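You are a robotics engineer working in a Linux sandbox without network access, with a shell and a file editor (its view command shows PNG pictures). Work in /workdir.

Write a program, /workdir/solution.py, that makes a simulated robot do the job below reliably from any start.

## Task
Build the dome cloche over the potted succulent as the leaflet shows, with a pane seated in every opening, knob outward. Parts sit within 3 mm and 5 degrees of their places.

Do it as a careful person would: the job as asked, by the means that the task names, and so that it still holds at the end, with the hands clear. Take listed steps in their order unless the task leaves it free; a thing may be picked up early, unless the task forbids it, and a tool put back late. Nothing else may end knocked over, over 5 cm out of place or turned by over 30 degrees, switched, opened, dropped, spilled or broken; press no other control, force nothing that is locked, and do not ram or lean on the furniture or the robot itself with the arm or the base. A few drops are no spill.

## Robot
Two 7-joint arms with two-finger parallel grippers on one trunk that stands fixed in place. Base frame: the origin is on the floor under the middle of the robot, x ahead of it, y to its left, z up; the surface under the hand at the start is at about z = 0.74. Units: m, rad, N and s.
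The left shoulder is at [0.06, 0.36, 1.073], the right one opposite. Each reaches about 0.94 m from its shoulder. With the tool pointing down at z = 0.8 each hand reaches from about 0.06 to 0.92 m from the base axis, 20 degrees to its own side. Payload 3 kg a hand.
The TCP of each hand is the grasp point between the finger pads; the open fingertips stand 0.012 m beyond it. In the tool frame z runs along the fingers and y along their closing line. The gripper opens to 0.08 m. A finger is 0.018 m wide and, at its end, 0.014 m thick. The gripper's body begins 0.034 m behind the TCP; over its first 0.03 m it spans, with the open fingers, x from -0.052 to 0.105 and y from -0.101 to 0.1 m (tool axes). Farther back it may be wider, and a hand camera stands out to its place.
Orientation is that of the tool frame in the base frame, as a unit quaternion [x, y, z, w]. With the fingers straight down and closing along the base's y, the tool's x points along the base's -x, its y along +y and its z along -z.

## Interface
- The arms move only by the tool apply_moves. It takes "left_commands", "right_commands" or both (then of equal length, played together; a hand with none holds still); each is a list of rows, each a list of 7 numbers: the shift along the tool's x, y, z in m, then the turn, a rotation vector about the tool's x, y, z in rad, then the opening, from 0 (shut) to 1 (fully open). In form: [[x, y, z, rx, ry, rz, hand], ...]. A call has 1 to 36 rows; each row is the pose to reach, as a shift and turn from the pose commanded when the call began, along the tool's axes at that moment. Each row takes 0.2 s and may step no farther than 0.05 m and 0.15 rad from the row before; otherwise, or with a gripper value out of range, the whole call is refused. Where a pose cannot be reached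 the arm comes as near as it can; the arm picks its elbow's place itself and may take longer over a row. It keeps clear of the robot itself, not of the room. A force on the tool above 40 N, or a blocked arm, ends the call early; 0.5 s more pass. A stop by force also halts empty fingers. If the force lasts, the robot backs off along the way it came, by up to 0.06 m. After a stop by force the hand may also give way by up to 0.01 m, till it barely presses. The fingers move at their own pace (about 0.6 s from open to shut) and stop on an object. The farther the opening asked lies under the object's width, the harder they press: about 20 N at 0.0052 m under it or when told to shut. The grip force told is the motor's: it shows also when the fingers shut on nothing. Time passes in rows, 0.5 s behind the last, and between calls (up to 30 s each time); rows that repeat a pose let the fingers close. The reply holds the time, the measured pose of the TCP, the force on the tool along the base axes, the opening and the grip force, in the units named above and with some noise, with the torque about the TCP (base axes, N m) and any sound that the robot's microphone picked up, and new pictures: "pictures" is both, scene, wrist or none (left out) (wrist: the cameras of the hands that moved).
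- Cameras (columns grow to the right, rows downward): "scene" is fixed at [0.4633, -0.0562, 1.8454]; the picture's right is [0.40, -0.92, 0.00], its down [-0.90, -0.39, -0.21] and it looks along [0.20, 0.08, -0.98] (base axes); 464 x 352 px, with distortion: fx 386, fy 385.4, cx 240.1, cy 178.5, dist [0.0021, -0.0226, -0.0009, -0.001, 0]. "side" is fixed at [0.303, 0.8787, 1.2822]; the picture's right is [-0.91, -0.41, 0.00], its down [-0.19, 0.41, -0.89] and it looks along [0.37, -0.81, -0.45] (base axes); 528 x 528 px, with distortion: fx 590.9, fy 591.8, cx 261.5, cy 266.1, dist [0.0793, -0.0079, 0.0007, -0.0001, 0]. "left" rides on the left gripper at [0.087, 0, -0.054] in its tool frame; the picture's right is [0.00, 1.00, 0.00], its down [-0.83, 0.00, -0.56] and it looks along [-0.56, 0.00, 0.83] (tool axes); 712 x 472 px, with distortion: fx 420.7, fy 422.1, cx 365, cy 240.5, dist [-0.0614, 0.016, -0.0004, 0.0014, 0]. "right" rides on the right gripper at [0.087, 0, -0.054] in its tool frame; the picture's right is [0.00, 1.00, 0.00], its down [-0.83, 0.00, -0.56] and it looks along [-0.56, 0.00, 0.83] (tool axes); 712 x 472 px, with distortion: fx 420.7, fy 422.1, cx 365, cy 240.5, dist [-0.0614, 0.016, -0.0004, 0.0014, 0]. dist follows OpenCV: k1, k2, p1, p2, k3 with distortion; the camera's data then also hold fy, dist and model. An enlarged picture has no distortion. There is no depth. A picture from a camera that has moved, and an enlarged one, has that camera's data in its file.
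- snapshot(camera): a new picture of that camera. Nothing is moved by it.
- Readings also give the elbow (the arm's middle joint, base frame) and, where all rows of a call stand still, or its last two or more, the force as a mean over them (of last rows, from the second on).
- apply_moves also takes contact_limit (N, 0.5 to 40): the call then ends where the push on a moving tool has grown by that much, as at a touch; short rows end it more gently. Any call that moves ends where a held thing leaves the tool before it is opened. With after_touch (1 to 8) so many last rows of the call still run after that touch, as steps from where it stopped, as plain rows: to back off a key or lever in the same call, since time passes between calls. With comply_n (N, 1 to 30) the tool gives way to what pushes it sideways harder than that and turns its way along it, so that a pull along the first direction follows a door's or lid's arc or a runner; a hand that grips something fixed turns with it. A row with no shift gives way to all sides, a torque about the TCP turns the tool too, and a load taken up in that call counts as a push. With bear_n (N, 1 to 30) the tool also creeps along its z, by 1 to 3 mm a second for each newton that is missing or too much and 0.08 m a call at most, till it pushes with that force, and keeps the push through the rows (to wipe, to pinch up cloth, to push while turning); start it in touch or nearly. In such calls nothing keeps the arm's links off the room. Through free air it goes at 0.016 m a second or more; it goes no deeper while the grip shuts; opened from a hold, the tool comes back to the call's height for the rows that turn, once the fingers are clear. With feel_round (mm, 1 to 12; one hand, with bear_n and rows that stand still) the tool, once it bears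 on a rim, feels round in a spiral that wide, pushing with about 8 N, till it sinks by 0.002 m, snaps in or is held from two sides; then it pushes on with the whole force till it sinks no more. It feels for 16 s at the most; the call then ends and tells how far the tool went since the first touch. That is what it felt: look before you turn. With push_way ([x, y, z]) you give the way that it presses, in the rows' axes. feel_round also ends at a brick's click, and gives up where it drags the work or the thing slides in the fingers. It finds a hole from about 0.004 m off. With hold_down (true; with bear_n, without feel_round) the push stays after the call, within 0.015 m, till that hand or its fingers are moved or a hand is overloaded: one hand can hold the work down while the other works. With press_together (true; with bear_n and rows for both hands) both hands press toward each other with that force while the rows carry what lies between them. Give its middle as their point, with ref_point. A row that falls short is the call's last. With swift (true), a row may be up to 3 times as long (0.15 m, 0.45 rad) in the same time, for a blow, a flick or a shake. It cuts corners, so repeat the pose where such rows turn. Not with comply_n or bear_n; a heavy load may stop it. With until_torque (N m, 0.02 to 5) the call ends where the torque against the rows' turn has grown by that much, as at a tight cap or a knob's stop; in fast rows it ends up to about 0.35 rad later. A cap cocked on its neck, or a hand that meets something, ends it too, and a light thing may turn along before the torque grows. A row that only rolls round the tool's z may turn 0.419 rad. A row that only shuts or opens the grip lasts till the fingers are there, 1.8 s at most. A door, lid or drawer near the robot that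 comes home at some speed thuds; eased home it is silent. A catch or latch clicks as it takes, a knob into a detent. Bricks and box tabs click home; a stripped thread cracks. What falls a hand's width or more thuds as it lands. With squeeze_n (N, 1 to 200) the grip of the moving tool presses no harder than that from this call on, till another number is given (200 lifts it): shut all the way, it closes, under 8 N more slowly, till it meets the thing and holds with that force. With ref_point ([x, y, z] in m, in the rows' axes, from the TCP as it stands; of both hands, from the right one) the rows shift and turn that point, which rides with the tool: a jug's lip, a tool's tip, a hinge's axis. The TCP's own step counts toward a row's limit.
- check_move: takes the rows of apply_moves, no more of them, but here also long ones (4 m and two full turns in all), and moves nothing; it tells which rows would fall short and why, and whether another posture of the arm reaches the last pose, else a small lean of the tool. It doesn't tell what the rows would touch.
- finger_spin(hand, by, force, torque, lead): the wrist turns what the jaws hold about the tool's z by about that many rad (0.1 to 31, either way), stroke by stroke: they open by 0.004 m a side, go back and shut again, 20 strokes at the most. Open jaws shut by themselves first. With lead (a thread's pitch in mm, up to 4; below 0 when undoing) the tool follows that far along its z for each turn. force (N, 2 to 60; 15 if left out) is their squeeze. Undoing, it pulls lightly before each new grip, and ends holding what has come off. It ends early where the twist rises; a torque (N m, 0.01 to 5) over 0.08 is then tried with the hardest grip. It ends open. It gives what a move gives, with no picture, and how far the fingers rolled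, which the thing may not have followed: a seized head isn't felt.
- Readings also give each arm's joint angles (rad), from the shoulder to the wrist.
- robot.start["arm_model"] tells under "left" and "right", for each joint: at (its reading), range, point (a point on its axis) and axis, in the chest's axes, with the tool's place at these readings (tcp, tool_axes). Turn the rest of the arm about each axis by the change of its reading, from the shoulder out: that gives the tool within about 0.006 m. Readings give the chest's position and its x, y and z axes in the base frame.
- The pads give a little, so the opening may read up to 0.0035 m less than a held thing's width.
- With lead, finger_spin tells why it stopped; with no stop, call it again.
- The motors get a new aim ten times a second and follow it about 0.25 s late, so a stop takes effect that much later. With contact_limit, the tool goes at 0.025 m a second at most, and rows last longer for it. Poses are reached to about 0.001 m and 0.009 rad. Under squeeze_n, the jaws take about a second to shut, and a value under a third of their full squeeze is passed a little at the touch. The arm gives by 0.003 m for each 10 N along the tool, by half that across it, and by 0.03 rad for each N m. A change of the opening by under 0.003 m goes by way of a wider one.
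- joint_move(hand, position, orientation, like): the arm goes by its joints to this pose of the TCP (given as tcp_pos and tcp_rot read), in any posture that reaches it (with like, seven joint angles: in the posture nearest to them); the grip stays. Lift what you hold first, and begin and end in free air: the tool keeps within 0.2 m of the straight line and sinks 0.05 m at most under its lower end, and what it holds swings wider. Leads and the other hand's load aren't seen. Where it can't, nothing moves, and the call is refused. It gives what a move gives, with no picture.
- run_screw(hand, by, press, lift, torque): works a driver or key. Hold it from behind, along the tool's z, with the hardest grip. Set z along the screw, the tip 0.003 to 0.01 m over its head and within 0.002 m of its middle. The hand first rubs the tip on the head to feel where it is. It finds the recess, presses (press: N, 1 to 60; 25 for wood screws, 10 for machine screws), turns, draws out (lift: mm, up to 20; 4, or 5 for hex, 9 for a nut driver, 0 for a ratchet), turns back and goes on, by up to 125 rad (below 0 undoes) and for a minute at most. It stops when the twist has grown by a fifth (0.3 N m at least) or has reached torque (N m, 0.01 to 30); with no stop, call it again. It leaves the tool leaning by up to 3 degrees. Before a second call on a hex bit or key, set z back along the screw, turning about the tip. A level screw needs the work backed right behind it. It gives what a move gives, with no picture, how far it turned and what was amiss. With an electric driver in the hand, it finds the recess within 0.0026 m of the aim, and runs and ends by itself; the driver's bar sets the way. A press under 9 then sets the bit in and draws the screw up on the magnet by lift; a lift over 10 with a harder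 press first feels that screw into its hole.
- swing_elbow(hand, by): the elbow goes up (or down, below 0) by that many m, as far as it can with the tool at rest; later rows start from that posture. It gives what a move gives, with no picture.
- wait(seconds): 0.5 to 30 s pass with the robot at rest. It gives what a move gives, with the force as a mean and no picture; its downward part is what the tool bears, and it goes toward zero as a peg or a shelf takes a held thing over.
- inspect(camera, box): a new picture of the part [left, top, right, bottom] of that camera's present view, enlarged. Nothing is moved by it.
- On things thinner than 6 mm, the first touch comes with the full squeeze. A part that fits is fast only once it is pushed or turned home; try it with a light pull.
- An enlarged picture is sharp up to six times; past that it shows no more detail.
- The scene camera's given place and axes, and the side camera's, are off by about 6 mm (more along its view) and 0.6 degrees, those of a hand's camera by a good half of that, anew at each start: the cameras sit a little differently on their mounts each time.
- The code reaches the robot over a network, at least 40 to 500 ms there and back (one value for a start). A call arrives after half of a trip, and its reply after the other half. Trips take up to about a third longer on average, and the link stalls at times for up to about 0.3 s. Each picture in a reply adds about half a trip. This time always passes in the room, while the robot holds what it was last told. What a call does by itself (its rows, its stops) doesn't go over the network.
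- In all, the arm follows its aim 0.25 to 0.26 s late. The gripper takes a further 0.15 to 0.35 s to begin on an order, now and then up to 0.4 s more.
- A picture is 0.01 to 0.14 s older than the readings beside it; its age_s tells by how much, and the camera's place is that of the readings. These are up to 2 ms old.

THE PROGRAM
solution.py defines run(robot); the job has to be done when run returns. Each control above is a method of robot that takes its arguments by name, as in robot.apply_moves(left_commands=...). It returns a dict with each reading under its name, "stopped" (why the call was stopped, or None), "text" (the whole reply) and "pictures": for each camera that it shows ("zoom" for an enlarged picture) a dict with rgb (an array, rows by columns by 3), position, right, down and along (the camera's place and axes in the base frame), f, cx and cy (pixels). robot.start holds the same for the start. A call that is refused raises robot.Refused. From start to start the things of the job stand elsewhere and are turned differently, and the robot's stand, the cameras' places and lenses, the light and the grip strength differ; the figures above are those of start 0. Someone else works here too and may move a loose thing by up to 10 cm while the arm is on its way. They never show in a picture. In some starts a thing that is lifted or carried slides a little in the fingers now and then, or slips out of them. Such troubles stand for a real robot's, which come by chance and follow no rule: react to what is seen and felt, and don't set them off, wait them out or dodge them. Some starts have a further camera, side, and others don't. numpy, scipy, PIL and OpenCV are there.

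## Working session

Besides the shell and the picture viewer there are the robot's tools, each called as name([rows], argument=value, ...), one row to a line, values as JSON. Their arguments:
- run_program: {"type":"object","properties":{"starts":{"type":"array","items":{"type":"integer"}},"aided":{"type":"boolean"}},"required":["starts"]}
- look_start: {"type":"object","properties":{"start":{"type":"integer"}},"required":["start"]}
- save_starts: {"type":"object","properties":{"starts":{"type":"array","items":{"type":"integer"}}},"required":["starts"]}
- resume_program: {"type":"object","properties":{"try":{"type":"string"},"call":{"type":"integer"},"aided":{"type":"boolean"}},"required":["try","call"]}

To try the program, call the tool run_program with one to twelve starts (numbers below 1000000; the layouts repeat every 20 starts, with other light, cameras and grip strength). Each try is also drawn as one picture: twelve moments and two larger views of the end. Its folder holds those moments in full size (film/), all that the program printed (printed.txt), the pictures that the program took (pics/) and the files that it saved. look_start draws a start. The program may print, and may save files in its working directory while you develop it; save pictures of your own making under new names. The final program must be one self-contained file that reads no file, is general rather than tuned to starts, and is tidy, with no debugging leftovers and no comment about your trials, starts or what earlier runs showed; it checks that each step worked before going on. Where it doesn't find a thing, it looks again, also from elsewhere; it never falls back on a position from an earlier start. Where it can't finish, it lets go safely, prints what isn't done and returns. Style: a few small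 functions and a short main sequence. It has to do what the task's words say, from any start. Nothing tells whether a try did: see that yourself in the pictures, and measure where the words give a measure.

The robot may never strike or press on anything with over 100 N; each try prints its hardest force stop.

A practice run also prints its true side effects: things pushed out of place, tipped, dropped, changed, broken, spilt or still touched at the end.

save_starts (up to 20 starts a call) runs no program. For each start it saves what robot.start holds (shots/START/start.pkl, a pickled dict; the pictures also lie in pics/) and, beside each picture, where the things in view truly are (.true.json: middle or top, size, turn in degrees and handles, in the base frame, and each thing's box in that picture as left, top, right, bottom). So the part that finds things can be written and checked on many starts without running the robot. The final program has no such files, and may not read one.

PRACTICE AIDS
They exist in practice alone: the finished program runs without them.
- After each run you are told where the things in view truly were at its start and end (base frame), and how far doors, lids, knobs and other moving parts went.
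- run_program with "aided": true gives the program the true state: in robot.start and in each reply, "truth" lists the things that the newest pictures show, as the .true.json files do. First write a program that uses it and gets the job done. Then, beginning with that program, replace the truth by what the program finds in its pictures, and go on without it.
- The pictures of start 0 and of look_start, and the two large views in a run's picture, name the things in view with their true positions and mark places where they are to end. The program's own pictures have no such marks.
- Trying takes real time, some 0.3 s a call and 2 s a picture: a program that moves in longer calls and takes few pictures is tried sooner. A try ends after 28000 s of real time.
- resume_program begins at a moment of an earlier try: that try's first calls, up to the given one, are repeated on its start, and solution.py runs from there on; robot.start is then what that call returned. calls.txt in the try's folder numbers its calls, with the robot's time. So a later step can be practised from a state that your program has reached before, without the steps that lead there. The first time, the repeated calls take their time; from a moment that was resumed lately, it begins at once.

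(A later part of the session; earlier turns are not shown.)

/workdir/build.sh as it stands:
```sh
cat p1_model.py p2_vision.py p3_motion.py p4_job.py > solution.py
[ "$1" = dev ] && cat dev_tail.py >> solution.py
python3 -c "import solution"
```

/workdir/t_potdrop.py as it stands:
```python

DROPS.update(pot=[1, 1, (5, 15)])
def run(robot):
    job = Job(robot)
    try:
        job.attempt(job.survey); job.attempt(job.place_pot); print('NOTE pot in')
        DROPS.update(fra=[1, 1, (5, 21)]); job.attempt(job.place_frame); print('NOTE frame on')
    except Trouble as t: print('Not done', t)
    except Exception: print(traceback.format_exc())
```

```bash
cd /workdir && ls && wc -l p*.py dev_tail.py t_potdrop.py build.sh
```

```text
build.sh
crop.py
dev_tail.py
fitframe.py
fitrest.py
framefit.pkl
kin.py
lib0.py
lib12.py
meas.py
mkresume.py
montage.py
old
ov.py
p1_model.py
p2_vision.py
p3_motion.py
p4_job.py
panefit.pkl
pics
pressstat.py
reloc.py
runs
runstat.py
shots
solution.py
start0
t_col.py
t_comply.py
t_cut.py
t_drop.py
t_hough.py
t_loc.py
t_mask.py
t_pot.py
t_pot2.py
t_potdrop.py
t_reach.py
t_share.py
t_spot.py
t_vote.py
truthlog.py
v
  199 p1_model.py
  348 p2_vision.py
  178 p3_motion.py
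  437 p4_job.py
   16 pressstat.py
   74 dev_tail.py
    9 t_potdrop.py
    3 build.sh
 1264 total
```

```bash
cd /workdir && cat p1_model.py && cat p2_vision.py
```

```text
"""Build the dome cloche over the potted succulent.

The leaflet's order is: deck, pot, frame, five lower five-sided panes, five
six-sided panes, top pane. The far side of the dome is out of reach, so the left
hand turns the deck by a strut of the frame to bring each opening round to the
right hand, and ends with the deck turned as it was found. Things are located
by fitting their edges in the pictures of the hand cameras.
"""
import itertools

import cv2
import numpy as np
from scipy.ndimage import gaussian_filter1d
from scipy.optimize import linprog
from scipy.spatial.transform import Rotation

MM, DEG = 1e-3, np.pi / 180
FIFTH = 72 * DEG


class Trouble(Exception):
    """A step did not work; the message says what was amiss."""


# ---------------------------------------------------------------- geometry

def unit(v):
    return v / np.linalg.norm(v, axis=-1, keepdims=True)


def wrap(angle, period=2 * np.pi):
    return (angle + period / 2) % period - period / 2


def pose(place=(0, 0, 0), turn=(0, 0, 0)):
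    """4 x 4 pose from a place and a rotation vector."""
    T = np.eye(4)
    T[:3, :3], T[:3, 3] = cv2.Rodrigues(np.array(turn, float))[0], place
    return T


def yawed(angle, place=(0, 0, 0)):
    return pose(place, (0, 0, angle))


def pitched(angle):
    return pose(turn=(0, angle, 0))


def raised(height):
    return pose((0, 0, height))


def apply(T, points):
    return points @ T[:3, :3].T + T[:3, 3]


def between(A, B):
    """Pose B as seen from pose A."""
    return np.linalg.inv(A) @ B


def turn_of(T):
    return Rotation.from_matrix(T[:3, :3]).as_rotvec()


def yaw_of(T):
    return np.arctan2(T[1, 0] - T[0, 1], T[0, 0] + T[1, 1])


def tilt_of(T):
    return np.arccos(np.clip(T[2, 2], -1, 1))


def level(T, z):
    """T set upright on the level z."""
    return yawed(yaw_of(T), (T[0, 3], T[1, 3], z))


def nearest_turn(T, sides, guide):
    """The pose among the symmetric turns of T that is turned most like the guide."""
    period = 2 * np.pi / sides
    return T @ yawed(period * np.round(yaw_of(between(T, guide)) / period))


def distance(A, B):
    return np.linalg.norm(A[:3, 3] - B[:3, 3])


def ring(count, radius, z):
    """Regular polygon whose first side faces +x."""
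    a = (np.arange(count) + 0.5) * 2 * np.pi / count
    return np.c_[radius * np.cos(a), radius * np.sin(a), np.full(count, z)]


def inset(polygon, inward, depth):
    """A flat polygon with its sides moved inward and its plane moved down."""
    sides = unit(np.roll(polygon, -1, 0) - polygon)
    normal = unit(np.cross(sides[0], sides[1]))
    m = np.cross(normal, sides)
    before = np.roll(m, 1, 0)
    return polygon + inward * (m + before) / (1 + (m * before).sum(1))[:, None] - depth * normal


def sides_of(polygon):
    return np.stack([polygon, np.roll(polygon, -1, 0)], 1)


def box(xs, ys, zs):
    return np.array(list(itertools.product(xs, ys, zs))) * MM


# ---------------------------------------------------------------- the parts

TABLE_Z, BOARD, RIM, GRAVEL = 0.74, 8 * MM, 14 * MM, 22 * MM
LEVELS = TABLE_Z + np.array([0, BOARD, RIM, GRAVEL])
STRUT = 46 * MM                          # the frame is the cap of a truncated icosahedron
MIDDLE = raised(16 * MM - 0.42533 * STRUT)
LEDGE = 4.9 * MM
PROFILE = np.array([(0, 0), (2, 0), (3.55, 2.15), (3.55, 4.9), (8.55, 4.9), (8.55, 8), (2.5, 8)]) * MM
FACE_DISTANCE = {5: 2.32744 * STRUT, 6: 2.26728 * STRUT}
APOTHEM = {5: 27.35 * MM, 6: 35.5 * MM}
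CUT = 2.2 * MM
KNOB_TOP, KNOB_WIDTH, STRUT_WIDTH, POT_WIDTH = 19 * MM, 13.3 * MM, 11.8 * MM, 46 * MM
PANE_WIDTH = {5: 60 * MM, 6: 70 * MM}


def face(sides, azimuth, slope):
    return MIDDLE @ yawed(azimuth) @ pitched(slope) @ raised(FACE_DISTANCE[sides])


def seat(index):
    """Where a pane sits in an opening, as a pose in the frame."""
    return FACES[index][1] @ raised(-LEDGE)


def face_outline(sides, place):
    return apply(place, ring(sides, STRUT / 2 / np.sin(np.pi / sides), 0))


# Openings as (number of sides, pose in the frame): lower ring, upper ring, top.
FACES = ([(5, face(5, k * FIFTH, 63.435 * DEG)) for k in range(5)]
         + [(6, face(6, (k + 0.5) * FIFTH, 37.377 * DEG)) for k in range(5)]
         + [(5, face(5, FIFTH / 2, 0))])
TOP = 10
FOOT = np.concatenate([face_outline(*f)[[4, 0]] for f in FACES[:5]]) * [1, 1, 0]


class Shape:
    """What a part looks like: the corners of its convex outline, and either its edges and the quads that hide them,
    or the mix of red, green and blue that is higher inside that outline than around it. At its marks it has its colour."""

    def __init__(self, name, sides, corners, mix=None, colour=None, marks=None, edges=None, quads=None):
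        self.name, self.sides, self.corners = name, sides, corners
        self.mix, self.colour, self.marks, self.edges, self.quads = mix, colour, marks, edges, quads


def frame_shape(glazed=()):
    """The frame, with panes in the given openings."""
    strips = [(FOOT, FOOT + [0, 0, 16 * MM])]
    edges, corners, quads = [sides_of(FOOT)], [FOOT], []
    for index, opening in enumerate(FACES):
        profile = np.r_[PROFILE[:2], [[4.3 * MM, 1.9 * MM], [26 * MM, 1.9 * MM]]] if index in glazed else PROFILE
        rings = [inset(face_outline(*opening), *step) for step in profile]
        strips += zip(rings, rings[1:])
        edges += [sides_of(r) for r in rings[:-1]]
        corners.append(rings[0])
    for k in range(5):
        left, right = face_outline(*FACES[k]), face_outline(*FACES[(k + 1) % 5])
        quads.append([[left[1], left[0], right[4], right[3]]])
    quads += [np.concatenate([sides_of(a), sides_of(b)[:, ::-1]], 1) for a, b in strips]
    return Shape("frame", 5, np.concatenate(corners), edges=np.concatenate(edges), quads=np.concatenate(quads))


def pane_shape(name, sides, mix, colour):
    """A pane: a thin polygon with its corners cut off."""
    rims = [sides_of(ring(sides, APOTHEM[sides] / np.cos(np.pi / sides), z * MM)) for z in (0.5, 2.6)]
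    ends = np.concatenate(rims)
    corners = (ends + CUT * unit(ends[:, ::-1] - ends)).reshape(-1, 3)
    return Shape(name, sides, corners, mix, colour, ring(20, 0.75 * APOTHEM[sides], 3 * MM))


PANE = {5: pane_shape("five-sided pane", 5, (0, -1, 1), "purple"),
        6: pane_shape("six-sided pane", 6, (-1, 0, 0.95), "blue")}
FRAME = frame_shape()
DECK = Shape("deck", 5, inset(FOOT, 12.2 * MM, -GRAVEL), (-1, 1.5, 0))
POT = Shape("pot", 24, np.concatenate([ring(24, r * MM, z * MM) for r, z in ((20, 1), (23.45, 21), (23.45, 34))]),
            (1, -1.6, 0.6), "green", ring(8, 6 * MM, 47 * MM))


def resting(place, deck):
    """The pose in which the frame comes to rest when it is let down at that place, on or beside the deck."""
    foot = ring(72, 0.107, 0) + [0, 0, 1]
    radii = np.linalg.norm(foot[:, :2] + place[:2, 3] - deck[:2, 3], axis=1)
    ground = np.select([radii < 0.1, radii < 0.123], [GRAVEL, RIM], 0)
    x_slope, y_slope, z = linprog([0, 0, 1], -foot, -ground, bounds=(None, None)).x
    return pose((*place[:2, 3], TABLE_Z + z), (y_slope, -x_slope, 0)) @ yawed(yaw_of(place))


# ---------------------------------------------------------------- seeing

# How far a pose may be from its guess: along, then about, the x, y and z of the thing's pivot.
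LYING = np.array([12 * MM, 12 * MM, 0.02 * MM, 1e-4, 1e-4, 5 * DEG])
ROUGH = LYING + [0, 0, 4 * MM, 0, 0, 0]
NEARLY = np.array([3 * MM, 3 * MM, 1 * MM, 0.3 * DEG, 0.3 * DEG, 1.5 * DEG])
LOOSE = np.array([4 * MM, 4 * MM, 4 * MM, 5 * DEG, 5 * DEG, 5 * DEG])
ANYHOW = np.array([10 * MM, 10 * MM, 10 * MM, 20 * DEG, 20 * DEG, 20 * DEG])
HELD = np.array([5 * MM, 2 * MM, 5 * MM, 3 * DEG, 6 * DEG, 4 * DEG])
SLID = HELD * [1, 1, 0.2, 1e-3, 1e-3, 1e-3]
MOUNT = np.array([3 * MM, 3 * MM, 3 * MM, 0.2 * DEG, 0.2 * DEG, 0.05 * DEG])
TRIALS = np.r_[np.zeros((1, 6)), np.random.default_rng(0).uniform(-1, 1, (5000, 6))]


class Thing:
    """A part with its pose, and the share of its expected edges that the last fit found.
    Its pivot, a pose in its own axes, is where a hand holds it."""

    def __init__(self, shape, place):
        self.shape, self.pose, self.pivot, self.score = shape, place, np.eye(4), 0.0

    def outline(self):
        return apply(self.pose, self.shape.corners)

    def shifted(self, step):
        return self.pose @ self.pivot @ pose(step[:3], step[3:]) @ np.linalg.inv(self.pivot)


class View:
    """A picture with its camera's pose, and a mask of what hides the things behind it."""

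    def __init__(self, picture, mount=np.eye(4), gains=1.0):
        self.given = np.eye(4)
        self.given[:3] = np.array([picture[k] for k in ("right", "down", "along", "position")]).T
        self.pose = self.given @ mount
        self.image = np.float32(picture["rgb"] * gains)
        self.focal = np.array([picture["f"], picture.get("fy", picture["f"])])
        self.centre = np.array([picture["cx"], picture["cy"]]) - 0.5
        self.lens = picture.get("dist", [0] * 5)
        self.hidden = np.zeros(self.image.shape[:2], np.uint8)

    def project(self, points):
        q = (points - self.pose[:3, 3]) @ self.pose[:3, :3]
        depth = np.maximum(q[..., 2], 5 * MM)
        x, y = q[..., 0] / depth, q[..., 1] / depth
        k1, k2, p1, p2, k3 = self.lens
        r = np.minimum(x * x + y * y, 1.5)
        gain = 1 + r * (k1 + r * (k2 + r * k3))
        x, y = x * gain + 2 * p1 * x * y + p2 * (r + 2 * x * x), y * gain + 2 * p2 * x * y + p1 * (r + 2 * y * y)
        return np.stack([x, y], -1) * self.focal + self.centre

    def sample(self, image, pixels, outside=0):
        at = pixels.reshape(len(pixels), -1, 2).astype(np.float32)
        values = cv2.remap(image, at, None, cv2.INTER_LINEAR, borderValue=outside)
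        return values.reshape(pixels.shape[:-1] + image.shape[2:])

    def behind(self, *solids):
        """This view with the given convex solids, as point sets, masked out."""
        other = object.__new__(View)
        other.__dict__.update(self.__dict__, hidden=self.hidden.copy())
        for points in solids:
            hull = cv2.convexHull(np.int32(np.round(self.project(points))))
            cv2.fillConvexPoly(other.hidden, hull, 255)
            cv2.polylines(other.hidden, [hull], True, 255, 7)
        return other

    def shows(self, pixels):
        height, width = self.hidden.shape
        inside = (pixels > 4).all(-1) & (pixels < [width - 5, height - 5]).all(-1)
        return inside & (self.sample(self.hidden, pixels) == 0)


def unblocked(eye, points, quads):
    """Which points no quadrilateral hides from the eye."""
    rays, corners = np.float32(points - eye), np.float32(quads - eye)
    normals = np.cross(corners[:, 2] - corners[:, 0], corners[:, 3] - corners[:, 1])
    side = np.stack([rays @ np.cross(corners[:, k - 1], corners[:, k]).T for k in range(4)])
    crossed = (side.min(0) >= 0) | (side.max(0) <= 0)
    share = (normals * corners[:, 0]).sum(1) / (rays @ normals.T + 1e-20)
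    return ~(crossed & (share > 0) & (share < 0.997)).any(1)


def edge_pieces(view, thing):
    """Short pieces of the thing's edges that are in sight: rows of points, and the way across each."""
    eye, outlined = view.pose[:3, 3], thing.shape.edges is None
    if outlined:
        corners = thing.outline()
        edges = sides_of(corners[cv2.convexHull(np.float32(view.project(corners)), returnPoints=False)[:, 0]])
    else:
        edges = apply(thing.pose, thing.shape.edges)
    lengths = np.linalg.norm(edges[:, 1] - edges[:, 0], axis=1)
    counts = np.ceil(lengths / ((7 if outlined else 25) * MM)).astype(int) * (lengths > 3 * MM)
    index = np.repeat(np.arange(len(edges)), counts)
    rank = np.arange(len(index)) - np.repeat(np.cumsum(counts) - counts, counts)
    along = 0.1 + 0.8 * (rank[:, None] + (np.arange(9) + 0.5) / 9) / counts[index, None]
    start, way = edges[index, 0], edges[index, 1] - edges[index, 0]
    points = start[:, None] + along[..., None] * way[:, None]
    across = unit(np.cross(way, start - eye))
    across *= np.where(((start - thing.outline().mean(0)) * across).sum(1) < 0, -1, 1)[:, None]
    keep = view.shows(view.project(points)).all(1) if len(points) else np.zeros(0, bool)
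    if keep.any() and not outlined:
        ends = points[keep][:, [0, -1]].reshape(-1, 3)
        keep[keep] = unblocked(eye, ends, apply(thing.pose, thing.shape.quads)).reshape(-1, 2).all(1)
    return points[keep], across[keep]


def scan_across(view, shape, points, across, span):
    """Look across each piece, in half pixels up to span each way. Gives the size of a pixel there,
    the strength of the picture's edges, and how clear each of its peaks is, from 0 to 1."""
    pixels = view.project(points)
    step = view.project(points + 0.1 * MM * across[:, None]) - pixels
    size = 0.1 * MM / np.linalg.norm(step[:, 4], axis=1)
    reach = 2 * int(min(span / size.min(), 120)) + 10
    lines = pixels[:, :, None] + np.arange(-reach, reach + 1)[:, None] / 2 * unit(step)[:, :, None]
    slope = 2 * gaussian_filter1d(view.sample(view.image, lines), 1.6, axis=2, order=1)
    if shape.mix is None:
        strength, scatter = (np.linalg.norm(s, axis=2) / 1.7 for s in (slope.mean(1), slope.std(1)))
    else:
        strength, scatter = np.maximum(-slope.mean(1) @ shape.mix, 0), (slope @ shape.mix).std(1)
    peak = (strength > np.roll(strength, 1, 1)) & (strength > np.roll(strength, -1, 1)) & view.shows(lines[:, 4])
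    return size, strength, peak * strength ** 2 / (strength ** 2 + 2 * scatter ** 2 + 4)


def edge_rates(T, points, across):
    """How each edge moves across itself when pose T shifts along and turns about its own axes."""
    return np.c_[across @ T[:3, :3], np.cross(points - T[:3, 3], across) @ T[:3, :3]]


def vote(view, thing, start, freedom):
    """The pose near the start that puts most of the thing's edges on edges in the picture: (votes, pose)."""
    thing.pose = start
    points, across = edge_pieces(view, thing)
    if len(points) < 4:
        return 0.0, thing.pose
    rates = edge_rates(thing.pose @ thing.pivot, points[:, 4], across)
    size, _, clear = scan_across(view, thing.shape, points, across, np.max(np.abs(rates) @ freedom))
    table = np.float32(gaussian_filter1d(clear, 2, axis=1) - gaussian_filter1d(clear, 8, axis=1))
    rates, middle = np.float32(2 * rates / size[:, None]), table.shape[1] // 2

    def votes(steps):
        columns = np.int32(rates @ np.float32(steps.reshape(-1, 6).T) + middle + 0.5)
        return np.take_along_axis(table, np.clip(columns, 0, 2 * middle), 1).mean(0).reshape(steps.shape[:-1])

    steps = freedom * np.r_[TRIALS, 0.3 * TRIALS[:1000]]
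    best = steps[np.argsort(votes(steps))[-24:]]
    for share, trials in zip((0.3, 0.2, 0.1, 0.05), TRIALS[1:401].reshape(4, -1, 6)):
        steps = best[:, None] + share * freedom * np.r_[TRIALS[:1], trials]
        best = steps[np.arange(len(best)), votes(steps).argmax(1)]
    return votes(best).max(), thing.shifted(best[votes(best).argmax()])


def find_edges(view, thing, span):
    """For each piece of edge: its middle, the way across it, how far that way the picture
    shows it (NaN where it doesn't), and the size of a pixel there."""
    points, across = edge_pieces(view, thing)
    if not len(points):
        return np.zeros((0, 3)), across, np.zeros(0), np.zeros(0)
    size, strength, clear = scan_across(view, thing.shape, points, across, span)
    offsets = (np.arange(clear.shape[1]) - clear.shape[1] // 2) / 2
    away = np.abs(offsets) / np.maximum(span / size, 2.0)[:, None]
    merit = np.where((clear > 0) & (away <= 1), strength * (1 - 0.5 * away ** 2), 0)
    best, rows = np.clip(merit.argmax(1), 1, len(offsets) - 2), np.arange(len(points))
    before, top, after = (strength[rows, best + k] for k in (-1, 0, 1))
    found = offsets[best] + 0.25 * (before - after) / np.minimum(before - 2 * top + after, -1e-6)
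    return points[:, 4], across, np.where(merit[rows, best] > 1.5, found * size, np.nan), size


def robust_step(rates, offsets, noise, spread, strayed, span):
    """Least-squares step that ignores stray edges and stays near the guess."""
    step = np.zeros(len(spread))
    for scale in span * np.array([1, 0.6, 0.4, 0.25, 0.15, 0.1]):
        misfit = (offsets - rates @ step) / np.maximum(scale, 1.5 * noise)
        weighted = rates.T / (noise * (1 + misfit ** 2)) ** 2
        step = np.linalg.solve(weighted @ rates + np.diag(spread ** -2.0), weighted @ offsets - strayed / spread ** 2)
    return step


def fit(views, things, freedom, spans, calibrate=False):
    """Move the things' poses onto their edges in the views, searching the given mm each round.
    With calibrate, the camera's place on its mount is fitted too."""
    spread = [freedom * [1, 1, 1, 1, 1, 1e-3 if thing.shape is POT else 1] for thing in things]
    spread = np.concatenate(spread + [MOUNT * (1 if calibrate else 1e-6)])
    strayed = np.zeros(len(spread))
    for span in np.array(spans) * MM:
        rows = []
        for view, (k, thing) in itertools.product(views, enumerate(things)):
            points, across, offsets, size = find_edges(view, thing, span)
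            rates = np.zeros((len(points), len(spread)))
            rates[:, 6 * k:6 * k + 6] = edge_rates(thing.pose @ thing.pivot, points, across)
            rates[:, -6:] = -edge_rates(view.pose, points, across)
            rows.append((rates, offsets, 0.1 * MM + 0.4 * size, np.full(len(points), k)))
        rates, offsets, noise, owner = (np.concatenate(column) for column in zip(*rows))
        seen = ~np.isnan(offsets)
        step = robust_step(rates[seen], offsets[seen], noise[seen], spread, strayed, span)
        strayed += step
        good = np.abs(offsets - rates @ step) < 1.5 * noise
        for k, thing in enumerate(things):
            thing.pose = thing.shifted(step[6 * k:6 * k + 6])
            thing.score = good[owner == k].sum() / max((owner == k).sum(), 8)
        for view in views:
            view.pose = view.pose @ pose(step[-6:-3], step[-3:])


def filled(view, thing):
    """What share of the thing's marks has its colour in the view."""
    pixels = view.project(apply(thing.pose, thing.shape.marks))
    return view.sample(colour_mask(view, thing.shape.colour), pixels).sum() / max(view.shows(pixels).sum(), 1)


def uncluttered(view, shape):
    """The view for a fit of that shape: the pot's leaves are masked out."""
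    view = view.behind()
    if shape is POT:
        view.hidden[colour_mask(view, POT.colour) > 0] = 255
    return view


def locate(view, thing, freedom=LYING, turns=(0,), least=0.5, places=()):
    """Find the thing near its pose or the other places, trying the given turns in degrees.
    Where it isn't seen, leave the pose."""
    view, guess, results = uncluttered(view, thing.shape), thing.pose, []
    starts = [place @ yawed(turn * DEG) for place in (guess, *places) for turn in turns]
    if thing.shape.edges is None:
        for start, spans in itertools.product(starts, ((2, 1.5, 1, 0.8), (5, 3, 2, 1, 0.8), (12, 7, 4, 2, 1, 0.8))):
            thing.pose = start
            fit([view], [thing], freedom, spans)
            results.append((thing.score - 0.005 * spans[0], thing.pose))
    else:
        thing.pose = max((vote(view, thing, start, freedom) for start in starts), key=lambda result: result[0])[1]
        for share in (0.4, 0.8, 0.5):
            thing.pose = vote(view, thing, thing.pose, share * freedom)[1]
            fit([view], [thing], 0.2 * freedom, (1.2, 0.8))
            results.append((thing.score, thing.pose))
    thing.pose = max(results, key=lambda result: result[0])[1]
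    fit([view], [thing], 0.2 * freedom, (1.2, 0.8))
    if thing.shape in PANE.values() and filled(view, thing) < 0.5:
        thing.score = 0.0
    if thing.score < least:
        thing.pose = guess
    return thing.score >= least


def shows_knob(views, pane):
    """Whether a knob interrupts the colour of the pane's upper face."""
    points = apply(pane.pose, np.r_[pane.shape.marks, [[0, 0, 11 * MM]]])
    tints = sum(view.sample(view.image, view.project(points)) @ pane.shape.mix for view in views)
    return tints[-1] < max(0.5 * np.median(tints), 20)


def make_out(views, shape, point):
    """The pot or pane, however it lies, whose coloured part is near the point; None if there is none."""
    grid = point + box(range(-45, 46, 3), range(-45, 46, 3), range(-27, 46, 3))
    merit = np.prod([view.sample(cv2.GaussianBlur(colour_mask(view, shape.colour), (0, 0), 25), view.project(grid))
                     for view in views], 0)
    random, clear, things = np.random.default_rng(0), [uncluttered(view, shape) for view in views], []
    for middle in random.choice(grid[merit >= 0.9 * merit.max()], 120):
        way, turn, tilt = random.uniform(0, [360, 360, 105 if shape is POT else 45]) * DEG
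        place = yawed(way, middle) @ pitched(tilt) @ yawed(turn) @ pose(-shape.marks.mean(0))
        things.append(Thing(shape, place))
        fit(clear, things[-1:], ANYHOW, (10, 6, 4, 2, 1.2, 0.8))
    for thing in sorted(things, key=lambda thing: -thing.score)[:20]:
        if thing.score > 0.5 and min(filled(view, thing) for view in views) > 0.6:
            if shape is not POT and not shows_knob(views, thing):
                thing.pose = thing.pose @ pose((0, 0, 3 * MM), (np.pi, 0, 0))
            return thing


def table_grid(z, step):
    """Points over the part of the table that the hands can reach."""
    x, y = np.meshgrid(np.arange(0.5, 1.02, step), np.arange(-0.55, 0.65, step))
    return np.stack([x, y, np.full_like(x, z)], -1)


def white_balance(view):
    """Gains that give the table's wood its plain colour."""
    pixels = view.project(table_grid(TABLE_Z, 10 * MM)[:, 6:-7].reshape(-1, 3))
    colours = np.log(view.sample(view.image, pixels[view.shows(pixels)]) + 8)
    wood = colours[colours[:, 0] - colours[:, 2] > 0.35]
    return np.exp([0.265, 0, -0.295] - np.median(wood - wood[:, 1:2], 0))


def colour_mask(view, colour):
    """Which pixels are purple, blue, green or grey. Panes may also glare white."""
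    r, g, b = np.log(cv2.GaussianBlur(view.image, (0, 0), 1.0) + 8).transpose(2, 0, 1)
    glare = (b - r > -0.1) & (b > 5.25)
    masks = {"purple": (r - g > 0.1) & (b - g > 0.1) | glare,
             "blue": (b - r > 0.2) & (g - r > 0.1) & (b > g) & (b > 3.9) | glare,
             "green": (g - r > 0.22) & (g - b > 0.08),
             "grey": (np.abs(r - b) < 0.24) & (np.abs(r - g) < 0.2) & (b - g < 0.15) & (g > 4.0)}
    return np.float32(masks[colour] & (view.hidden == 0))


def patches(view, colour, z):
    """Patches of a colour, laid on the level z and made convex, largest first: (area, their points as x + iy)."""
    grid = table_grid(z, MM)
    mask = np.uint8(view.sample(colour_mask(view, colour), view.project(grid)) > 0.5)
    mask = cv2.morphologyEx(mask, cv2.MORPH_OPEN, np.ones((3, 3), np.uint8))
    contours = cv2.findContours(mask, cv2.RETR_EXTERNAL, cv2.CHAIN_APPROX_SIMPLE)[0]
    for contour in sorted(contours, key=cv2.contourArea, reverse=True):
        if cv2.contourArea(contour) > 300:
            inside = cv2.fillConvexPoly(np.zeros_like(mask), cv2.convexHull(contour), 1) > 0
            yield inside.sum() * MM ** 2, grid[inside] @ [1, 1j, 0]


def spot_panes(view, z, sides):
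    """Rough poses of the panes that lie on about the level z."""
    found = []
    for area, points in patches(view, PANE[sides].colour, z + 2 * MM):
        if 0.6 < area / (sides * APOTHEM[sides] ** 2 * np.tan(np.pi / sides)) < 1.35:
            middle = points.mean()
            yaw = np.angle(-((points - middle) ** sides).sum()) / sides
            found.append(Thing(PANE[sides], yawed(yaw, (middle.real, middle.imag, z))))
    return found


def spot_pot(view, z):
    """Rough pose of the pot, from the largest patch of green."""
    area, points = next(patches(view, POT.colour, z + 47 * MM), (0, None))
    return [Thing(POT, pose((points.mean().real, points.mean().imag, z)))] if area > 600 * MM ** 2 else []


def spot_grey(view, z, shape):
    """Rough pose of the deck's gravel or of the frame: where its grey pattern matches best."""
    if shape is DECK:
        grey = np.r_[ring(10, 45 * MM, GRAVEL), inset(shape.corners, 8 * MM, 0)]
        other = np.r_[ring(24, 114 * MM, RIM), sides_of(FOOT).mean(1) * 0.97 + [0, 0, RIM]]
    else:
        grey = np.concatenate([sides_of(inset(face_outline(*f), 0, 3 * MM)).mean(1) for f in FACES[:10]])
        other = np.r_[[place[:3, 3] for _, place in FACES[5:]] * 2, ring(24, 128 * MM, 20 * MM)]
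    mask = cv2.GaussianBlur(colour_mask(view, "grey"), (0, 0), view.focal[0] * 2.5 * MM / (view.pose[2, 3] - z))
    mask[view.hidden > 0] = 0.5
    grid, best = table_grid(z, 6 * MM), (0.4, [])
    for yaw in np.arange(0, FIFTH, 6 * DEG):
        means = [view.sample(mask, view.project(grid[:, :, None] + apply(yawed(yaw), p)), 0.5).mean(2)
                 for p in (grey, other)]
        merit = means[0] - means[1]
        if merit.max() > best[0]:
            best = merit.max(), [Thing(shape, yawed(yaw, grid.reshape(-1, 3)[merit.argmax()]))]
    return best[1]


def spot(view, shape, z):
    """Rough poses of the things of that shape that stand on about the level z."""
    if shape is POT:
        return spot_pot(view, z)
    return spot_grey(view, z, shape) if shape in (DECK, FRAME) else spot_panes(view, z, shape.sides)
```

```bash
cd /workdir && cat p3_motion.py && cat dev_tail.py t_potdrop.py build.sh
```

```text
# ---------------------------------------------------------------- moving

DOWN = np.diag([-1.0, 1, -1, 1])         # fingers down, camera toward the robot
CAMERA = pose((87 * MM, 0, -54 * MM)) @ pitched(-34.2 * DEG)
WIDE = 80 * MM
BODY = np.r_[box((-33, 0, 33), range(-102, 103, 17), (-34, -60, -90)),
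             box((-52,), (-30, 0, 30), (-55, -90)),
             box((70, 105), (-18, 18), (-34, -70))]


def tool(yaw, tilt=0.0, place=(0, 0, 0)):
    """A tool pose, turned by yaw and then leant so that its camera rises."""
    return yawed(yaw, place) @ pitched(tilt) @ DOWN


def backed(T, way):
    return T @ raised(-way)


def clearance(points, dome):
    """Least gap between the points and the things on the table, the leaflet and the dome, if any."""
    gaps = [points[:, 2] - TABLE_Z - BOARD - KNOB_TOP, 0.94 + 0.35 * (points[:, 2] - TABLE_Z) - points[:, 0]]
    if dome is not None:
        gaps.append(np.linalg.norm(points - (dome @ MIDDLE)[:3, 3], axis=1) - 0.122)
    return np.min(gaps)


class Hand:
    """One arm with its gripper, its camera and what it holds."""

    def __init__(self, robot, name):
        self.robot, self.name = robot, name
        self.side = 1 if name == "left" else -1
        self.shoulder = np.add(robot.start["chest position"], robot.start["arm_model"][name]["point"][0])
        self.mount, self.gains, self.asked = np.eye(4), None, WIDE
        self.load = self.origin = None
        self.read(robot.start)

    def read(self, reply):
        self.reply = reply
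        self.pose = pose(reply[self.name + "_tcp_pos"], Rotation.from_quat(reply[self.name + "_tcp_rot"]).as_rotvec())
        self.opening = reply[self.name + "_opening"]
        if self.load:
            self.load.pose = self.pose @ np.linalg.inv(self.load.pivot)

    def wrist_yaw(self, T):
        """The tool's yaw, unwrapped about the middle of the wrist's range, and how far it is from that."""
        x, y = T[:2, 3] - self.shoulder[:2]
        middle = np.arctan2(y, x) - self.side * 45 * DEG
        off = wrap(yaw_of(T @ DOWN) - middle)
        return middle + off, abs(off)

    def slack(self, T):
        """How far the arm is from being stretched at T; below 0 where T is out of reach."""
        to_shoulder = apply(np.linalg.inv(backed(T, 0.207)), self.shoulder)
        stretch = np.hypot(np.hypot(*to_shoulder[:2]) - 0.088, to_shoulder[2])
        return 0.714 - stretch if self.wrist_yaw(T)[1] < 154 * DEG else -1.0

    def gap(self, T, dome):
        """The clearance of the hand's body and of its fingertips or load at T."""
        tips = box((-9, 9), (-55, 55), (12,)) * [1, (self.asked + 30 * MM) / (110 * MM), 1]
        if self.load:
            tips = apply(np.linalg.inv(self.load.pivot), self.load.shape.corners)
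        return clearance(apply(T, np.r_[BODY, tips]), dome)

    def line(self, A, B, step):
        """Poses from A to B; the wrist turns the way that stays within its range."""
        start, end = self.wrist_yaw(A)[0], self.wrist_yaw(B)[0]
        lean = yawed(-start) @ A
        swing = turn_of(between(lean, yawed(-end) @ B))
        count = int(max(distance(A, B) / step, (abs(end - start) + np.linalg.norm(swing)) / 0.135)) + 1
        poses = []
        for share in np.arange(1, count + 1) / count:
            T = yawed(start + share * (end - start)) @ lean @ pose(turn=share * swing)
            T[:3, 3] = A[:3, 3] + share * (B[:3, 3] - A[:3, 3])
            poses.append(T)
        return poses

    def path(self, waypoints, step):
        return [T for A, B in zip([self.pose, *waypoints], waypoints) for T in self.line(A, B, step)]

    def play(self, poses, **options):
        """Run the poses as rows. Being stopped is trouble, unless a touch was expected."""
        for first in range(0, len(poses), 36):
            relative = [between(self.pose, T) for T in poses[first:first + 36]]
            rows = [[*map(float, T[:3, 3]), *map(float, turn_of(T)), self.asked / WIDE] for T in relative]
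            last = first + 36 >= len(poses)
            self.read(self.robot.apply_moves(**{self.name + "_commands": rows}, **(options if last else {})))
            if self.load and self.opening < 4 * MM:
                name = self.load.shape.name
                self.unload()
                raise Trouble(f"the {name} slipped out of the fingers")
            if self.reply["stopped"] and "contact_limit" not in options:
                raise Trouble(f"the {self.name} hand was stopped: {self.reply['stopped']}")
            if not self.reply["stopped"] and distance(self.pose, poses[first + len(rows) - 1]) > 7 * MM:
                raise Trouble(f"the {self.name} arm fell short")

    def move(self, *waypoints, opening=None, step=40 * MM, look=False):
        """Go through the waypoints; with look, return a view from the last."""
        self.asked = self.asked if opening is None else opening
        poses = self.path(waypoints, step)
        self.play(poses + poses[-1:] * (2 if look else 1), **({"pictures": "wrist"} if look else {}))
        return self.view(self.reply) if look else None

    def travel(self, goal, dome, **options):
        """Move to the goal by the lowest way that is clear."""
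        needed = min(8 * MM, self.gap(self.pose, dome), self.gap(goal, dome)) - MM
        for height in np.arange(TABLE_Z, 1.0, 20 * MM):
            ways = [raised(height - T[2, 3]) @ T for T in (self.pose, goal) if T[2, 3] < height] + [goal]
            if all(self.gap(T, dome) > needed for T in self.path(ways, 20 * MM)):
                break
        return self.move(*ways, **options)

    def press(self, goal, force=3, step=1.2 * MM, **options):
        """Creep toward the goal until something pushes back with the force."""
        self.play(self.path([goal], max(step, distance(self.pose, goal) / 34)) + [goal], contact_limit=force, **options)

    def bear(self, way):
        """Push gently along the way, giving way sideways, so that the load slides down a bevel."""
        self.play([self.pose] * 10, bear_n=3.5, comply_n=1, push_way=(way @ self.pose[:3, :3]).tolist(), pictures="wrist")

    def grip(self, thing, width):
        """Close on the thing, which should be about that wide."""
        self.asked = 0
        self.play([self.pose] * 2)
        if abs(self.opening - width) > 3 * MM:
            raise Trouble(f"the fingers missed the {thing.shape.name}")
        self.load, self.origin, thing.pivot = thing, thing.pose, between(thing.pose, self.pose)

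    def unload(self):
        if self.load:
            self.load.pivot, self.load = np.eye(4), None

    def release(self):
        """Open a little and draw back; return a view of what was let go."""
        self.unload()
        self.asked = min(self.opening + 10 * MM, WIDE)
        self.play([self.pose] * 2)
        return self.move(backed(self.pose, 20 * MM), backed(self.pose, 75 * MM), step=20 * MM, look=True)

    def put_down(self, place, dome):
        """Lift the load clear, set it down at the place and let go."""
        lift, clear = raised(0.085 if self.load.shape is FRAME else 0.035), backed(self.pose, 15 * MM)
        self.move(clear, lift @ clear, step=15 * MM)
        self.travel(lift @ self.holding(place), dome, step=30 * MM)
        self.move(raised(14 * MM) @ self.holding(place), step=15 * MM)
        self.press(raised(-4 * MM) @ self.holding(place))
        self.release()

    def holding(self, place):
        """The tool pose that has the load at the place."""
        return place @ self.load.pivot

    def fingers(self):
        """The two fingers, each as a tip and a shank."""
        gap = self.opening / 2 / MM
        parts = [box((-9, 9), (gap - 2, gap + 14), (-12, 10)),
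                 np.r_[box((-11, 11), (gap, gap + 16), (-8,)), box((-12, 12), (gap + 1, gap + 28), (-40,))]]
        return [apply(self.pose, part * [1, sign, 1]) for part in parts for sign in (1, -1)]

    def view(self, reply):
        """The view in the reply, with the fingers masked out."""
        picture = reply["pictures"][self.name]
        if self.gains is None:
            self.gains = white_balance(View(picture))
        return View(picture, self.mount, self.gains).behind(*self.fingers())

    def outlook(self, point, yaw, tilt, away):
        """The tool pose nearest to the given one in which the camera looks at the point."""
        for less in np.arange(0, 60, 5) * DEG:
            for lean in (tilt - less, tilt + less):
                T = tool(yaw, lean)
                T[:3, 3] = point - apply(T @ CAMERA, np.array([0, 0, away]))
                if self.slack(T) > 10 * MM:
                    return T
        raise Trouble(f"the {self.name} hand cannot get a view of {np.round(point, 2)}")




# ======== development logging
import pickle, time, sys, traceback, builtins
_log = [None]
def print(*a):
    if _log[0] is None: _log[0] = open('log.txt', 'w')
    builtins.print(*a, file=_log[0], flush=True)
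    if str(a[0]).startswith(('Trouble', 'Not done', 'The cloche', 'Traceback', 'NOTE')): builtins.print(*a)
np.set_printoptions(precision=1, suppress=True, linewidth=200)
_fit, _locate, _play, _run, _n, _read = fit, locate, Hand.play, run, [0], Hand.read
_truth = [None]
def _p(T): return "%s y%.1f t%.1f" % (T[:3, 3] / MM, yaw_of(T) / DEG, tilt_of(T) / DEG)
def _who(k=2, n=3):
    f, names = sys._getframe(k), []
    while f and len(names) < n:
        if not f.f_code.co_name.startswith(('<', '_')): names.append(f.f_code.co_name)
        f = f.f_back
    return '<'.join(names)
def _rec(views, things, **kw):
    return dict(views=[dict(v.__dict__, image=cv2.imencode('.jpg', np.uint8(np.clip(v.image, 0, 255)), [1, 97])[1], hidden=cv2.imencode('.png', v.hidden)[1]) for v in views],
                things=[(t.shape.name, t.pose, t.pivot, list(_job[0].glazed) if _job else []) for t in things], truth=_truth[0], **kw)
def _save(rec, things):
    _n[0] += 1; rec['after'] = [t.pose for t in things]; rec['score'] = [t.score for t in things]; pickle.dump(rec, open('fit%03d.pkl' % _n[0], 'wb'))
def fit(views, things, freedom, spans, calibrate=False):
    if not calibrate: return _fit(views, things, freedom, spans)
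    rec = _rec(views, things); out = _fit(views, things, freedom, spans, True); _save(rec, things)
    m = between(views[0].given, views[0].pose); print("  MOUNT", _n[0], m[:3, 3] / MM, turn_of(m) * 1000, _p(things[0].pose), [round(float(t.score), 2) for t in things])
    return out
def locate(view, thing, freedom=LYING, turns=(0,), least=0.5, places=()):
    b = thing.pose; rec = _rec([view], [thing], freedom=freedom, turns=list(turns), places=list(places), who=_who()); ok = _locate(view, thing, freedom, turns, least, places); _save(rec, [thing])
    d = between(b @ thing.pivot, thing.pose @ thing.pivot)
    if not (ok and 'find' in _who(2, 1) and thing.shape in PANE.values() and thing.score > .9): print("  LOC %d %s %s s%.2f %s moved %s %s (%s)" % (_n[0], thing.shape.name[:4], 'ok' if ok else 'NO', thing.score, _p(thing.pose), d[:3, 3] / MM, turn_of(d) / DEG, _who(2, 2)))
    return ok
_make_out = make_out
def make_out(views, shape, point):
    rec = _rec(views, [Thing(shape, pose(point))], who='make_out', point=point); t = _make_out(views, shape, point); _save(rec, [t or Thing(shape, pose(point))])
    near = min((u for u in _truth[0] or [] if u['name'][:3] == shape.name[:3]), key=lambda u: np.linalg.norm(u['centre'] - point), default=None)
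    print('  MADE', _n[0], shape.name[:4], t and 's%.2f %s' % (t.score, _p(t.pose)), 'truth', near and (near['centre'], near['tilt'])); return t
DROPS, _left, _rng, _grip = {}, [None], np.random.default_rng(), Hand.grip
def _dropping_grip(self, thing, width):
    _grip(self, thing, width); _left[0] = None; plan = DROPS.get(thing.shape.name[:3])
    if plan and _who(2, 2).split('<')[1] in ('place_pot', 'place_frame', 'glaze') and plan[0] > 0 and _rng.random() < plan[1]: plan[0] -= 1; _left[0] = _rng.integers(*plan[2])
Hand.grip = _dropping_grip
def _dropping(self, poses, **options):
    if self.load and _left[0] is not None and not options.get('contact_limit'):
        k = _left[0]; _left[0] -= len(poses)
        if k < len(poses):
            _left[0] = None; rel = [between(self.pose, T) for T in (poses + poses[-1:] * 2)[:k + 3]]; wide = min(1., (self.opening + .03) / WIDE)
            self.read(self.robot.apply_moves(**{self.name + '_commands': [[*map(float, T[:3, 3]), *map(float, turn_of(T)), wide * (i >= k)] for i, T in enumerate(rel)]}))
            print('  DROPPED', self.load.shape.name, _p(self.load.pose)); return _play(self, [self.pose] * 2)
    return _play(self, poses, **options)
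def _logged_read(self, reply):
    _truth[0] = reply.get('truth') or _truth[0]
    _read(self, reply)
Hand.read = _logged_read
def _logged(self, poses, **options):
    try:
        return _dropping(self, poses, **options)
    finally:
        r, n = self.reply, self.name; d = between(poses[-1], self.pose)
        extra = [l for l in r['text'].split('\n') if l and not l.startswith(('left_', 'right_', 't:', 'chest', 'left joints', 'right joints'))]
        print("t%.0f %s %s n%d %s e%s op%.1f/%.0f F%s M%.2f q%s %s" % (r['t'], n[0], _who(), len(poses), _p(self.pose @ DOWN), d[:3, 3] / MM, self.opening / MM, r[n + '_gripper_force'],
              np.array(r[n + '_force']), np.linalg.norm(r[n + '_moment']), np.array(r[n + '_joint angles']), ' | '.join(extra).replace('the force on the tool changed by as much as was asked', 'TOUCH').split('; the commanded')[0][:300]))
Hand.play = _logged
_job, _init, _measure = [], Job.__init__, Job.measure
def _logged_init(self, robot): _job[:] = [self]; _init(self, robot)
Job.__init__ = _logged_init
def _logged_measure(self, hand, *a, **k):
    goal = _measure(self, hand, *a, **k); e = between(goal, hand.load.pose); print("  ERR", e[:3, 3] / MM, turn_of(e) / DEG); return goal
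Job.measure = _logged_measure
def run(robot):
    try: _run(robot)
    except Exception: print(traceback.format_exc())

DROPS.update(pot=[1, 1, (5, 15)])
def run(robot):
    job = Job(robot)
    try:
        job.attempt(job.survey); job.attempt(job.place_pot); print('NOTE pot in')
        DROPS.update(fra=[1, 1, (5, 21)]); job.attempt(job.place_frame); print('NOTE frame on')
    except Trouble as t: print('Not done', t)
    except Exception: print(traceback.format_exc())
cat p1_model.py p2_vision.py p3_motion.py p4_job.py > solution.py
[ "$1" = dev ] && cat dev_tail.py >> solution.py
python3 -c "import solution"
```

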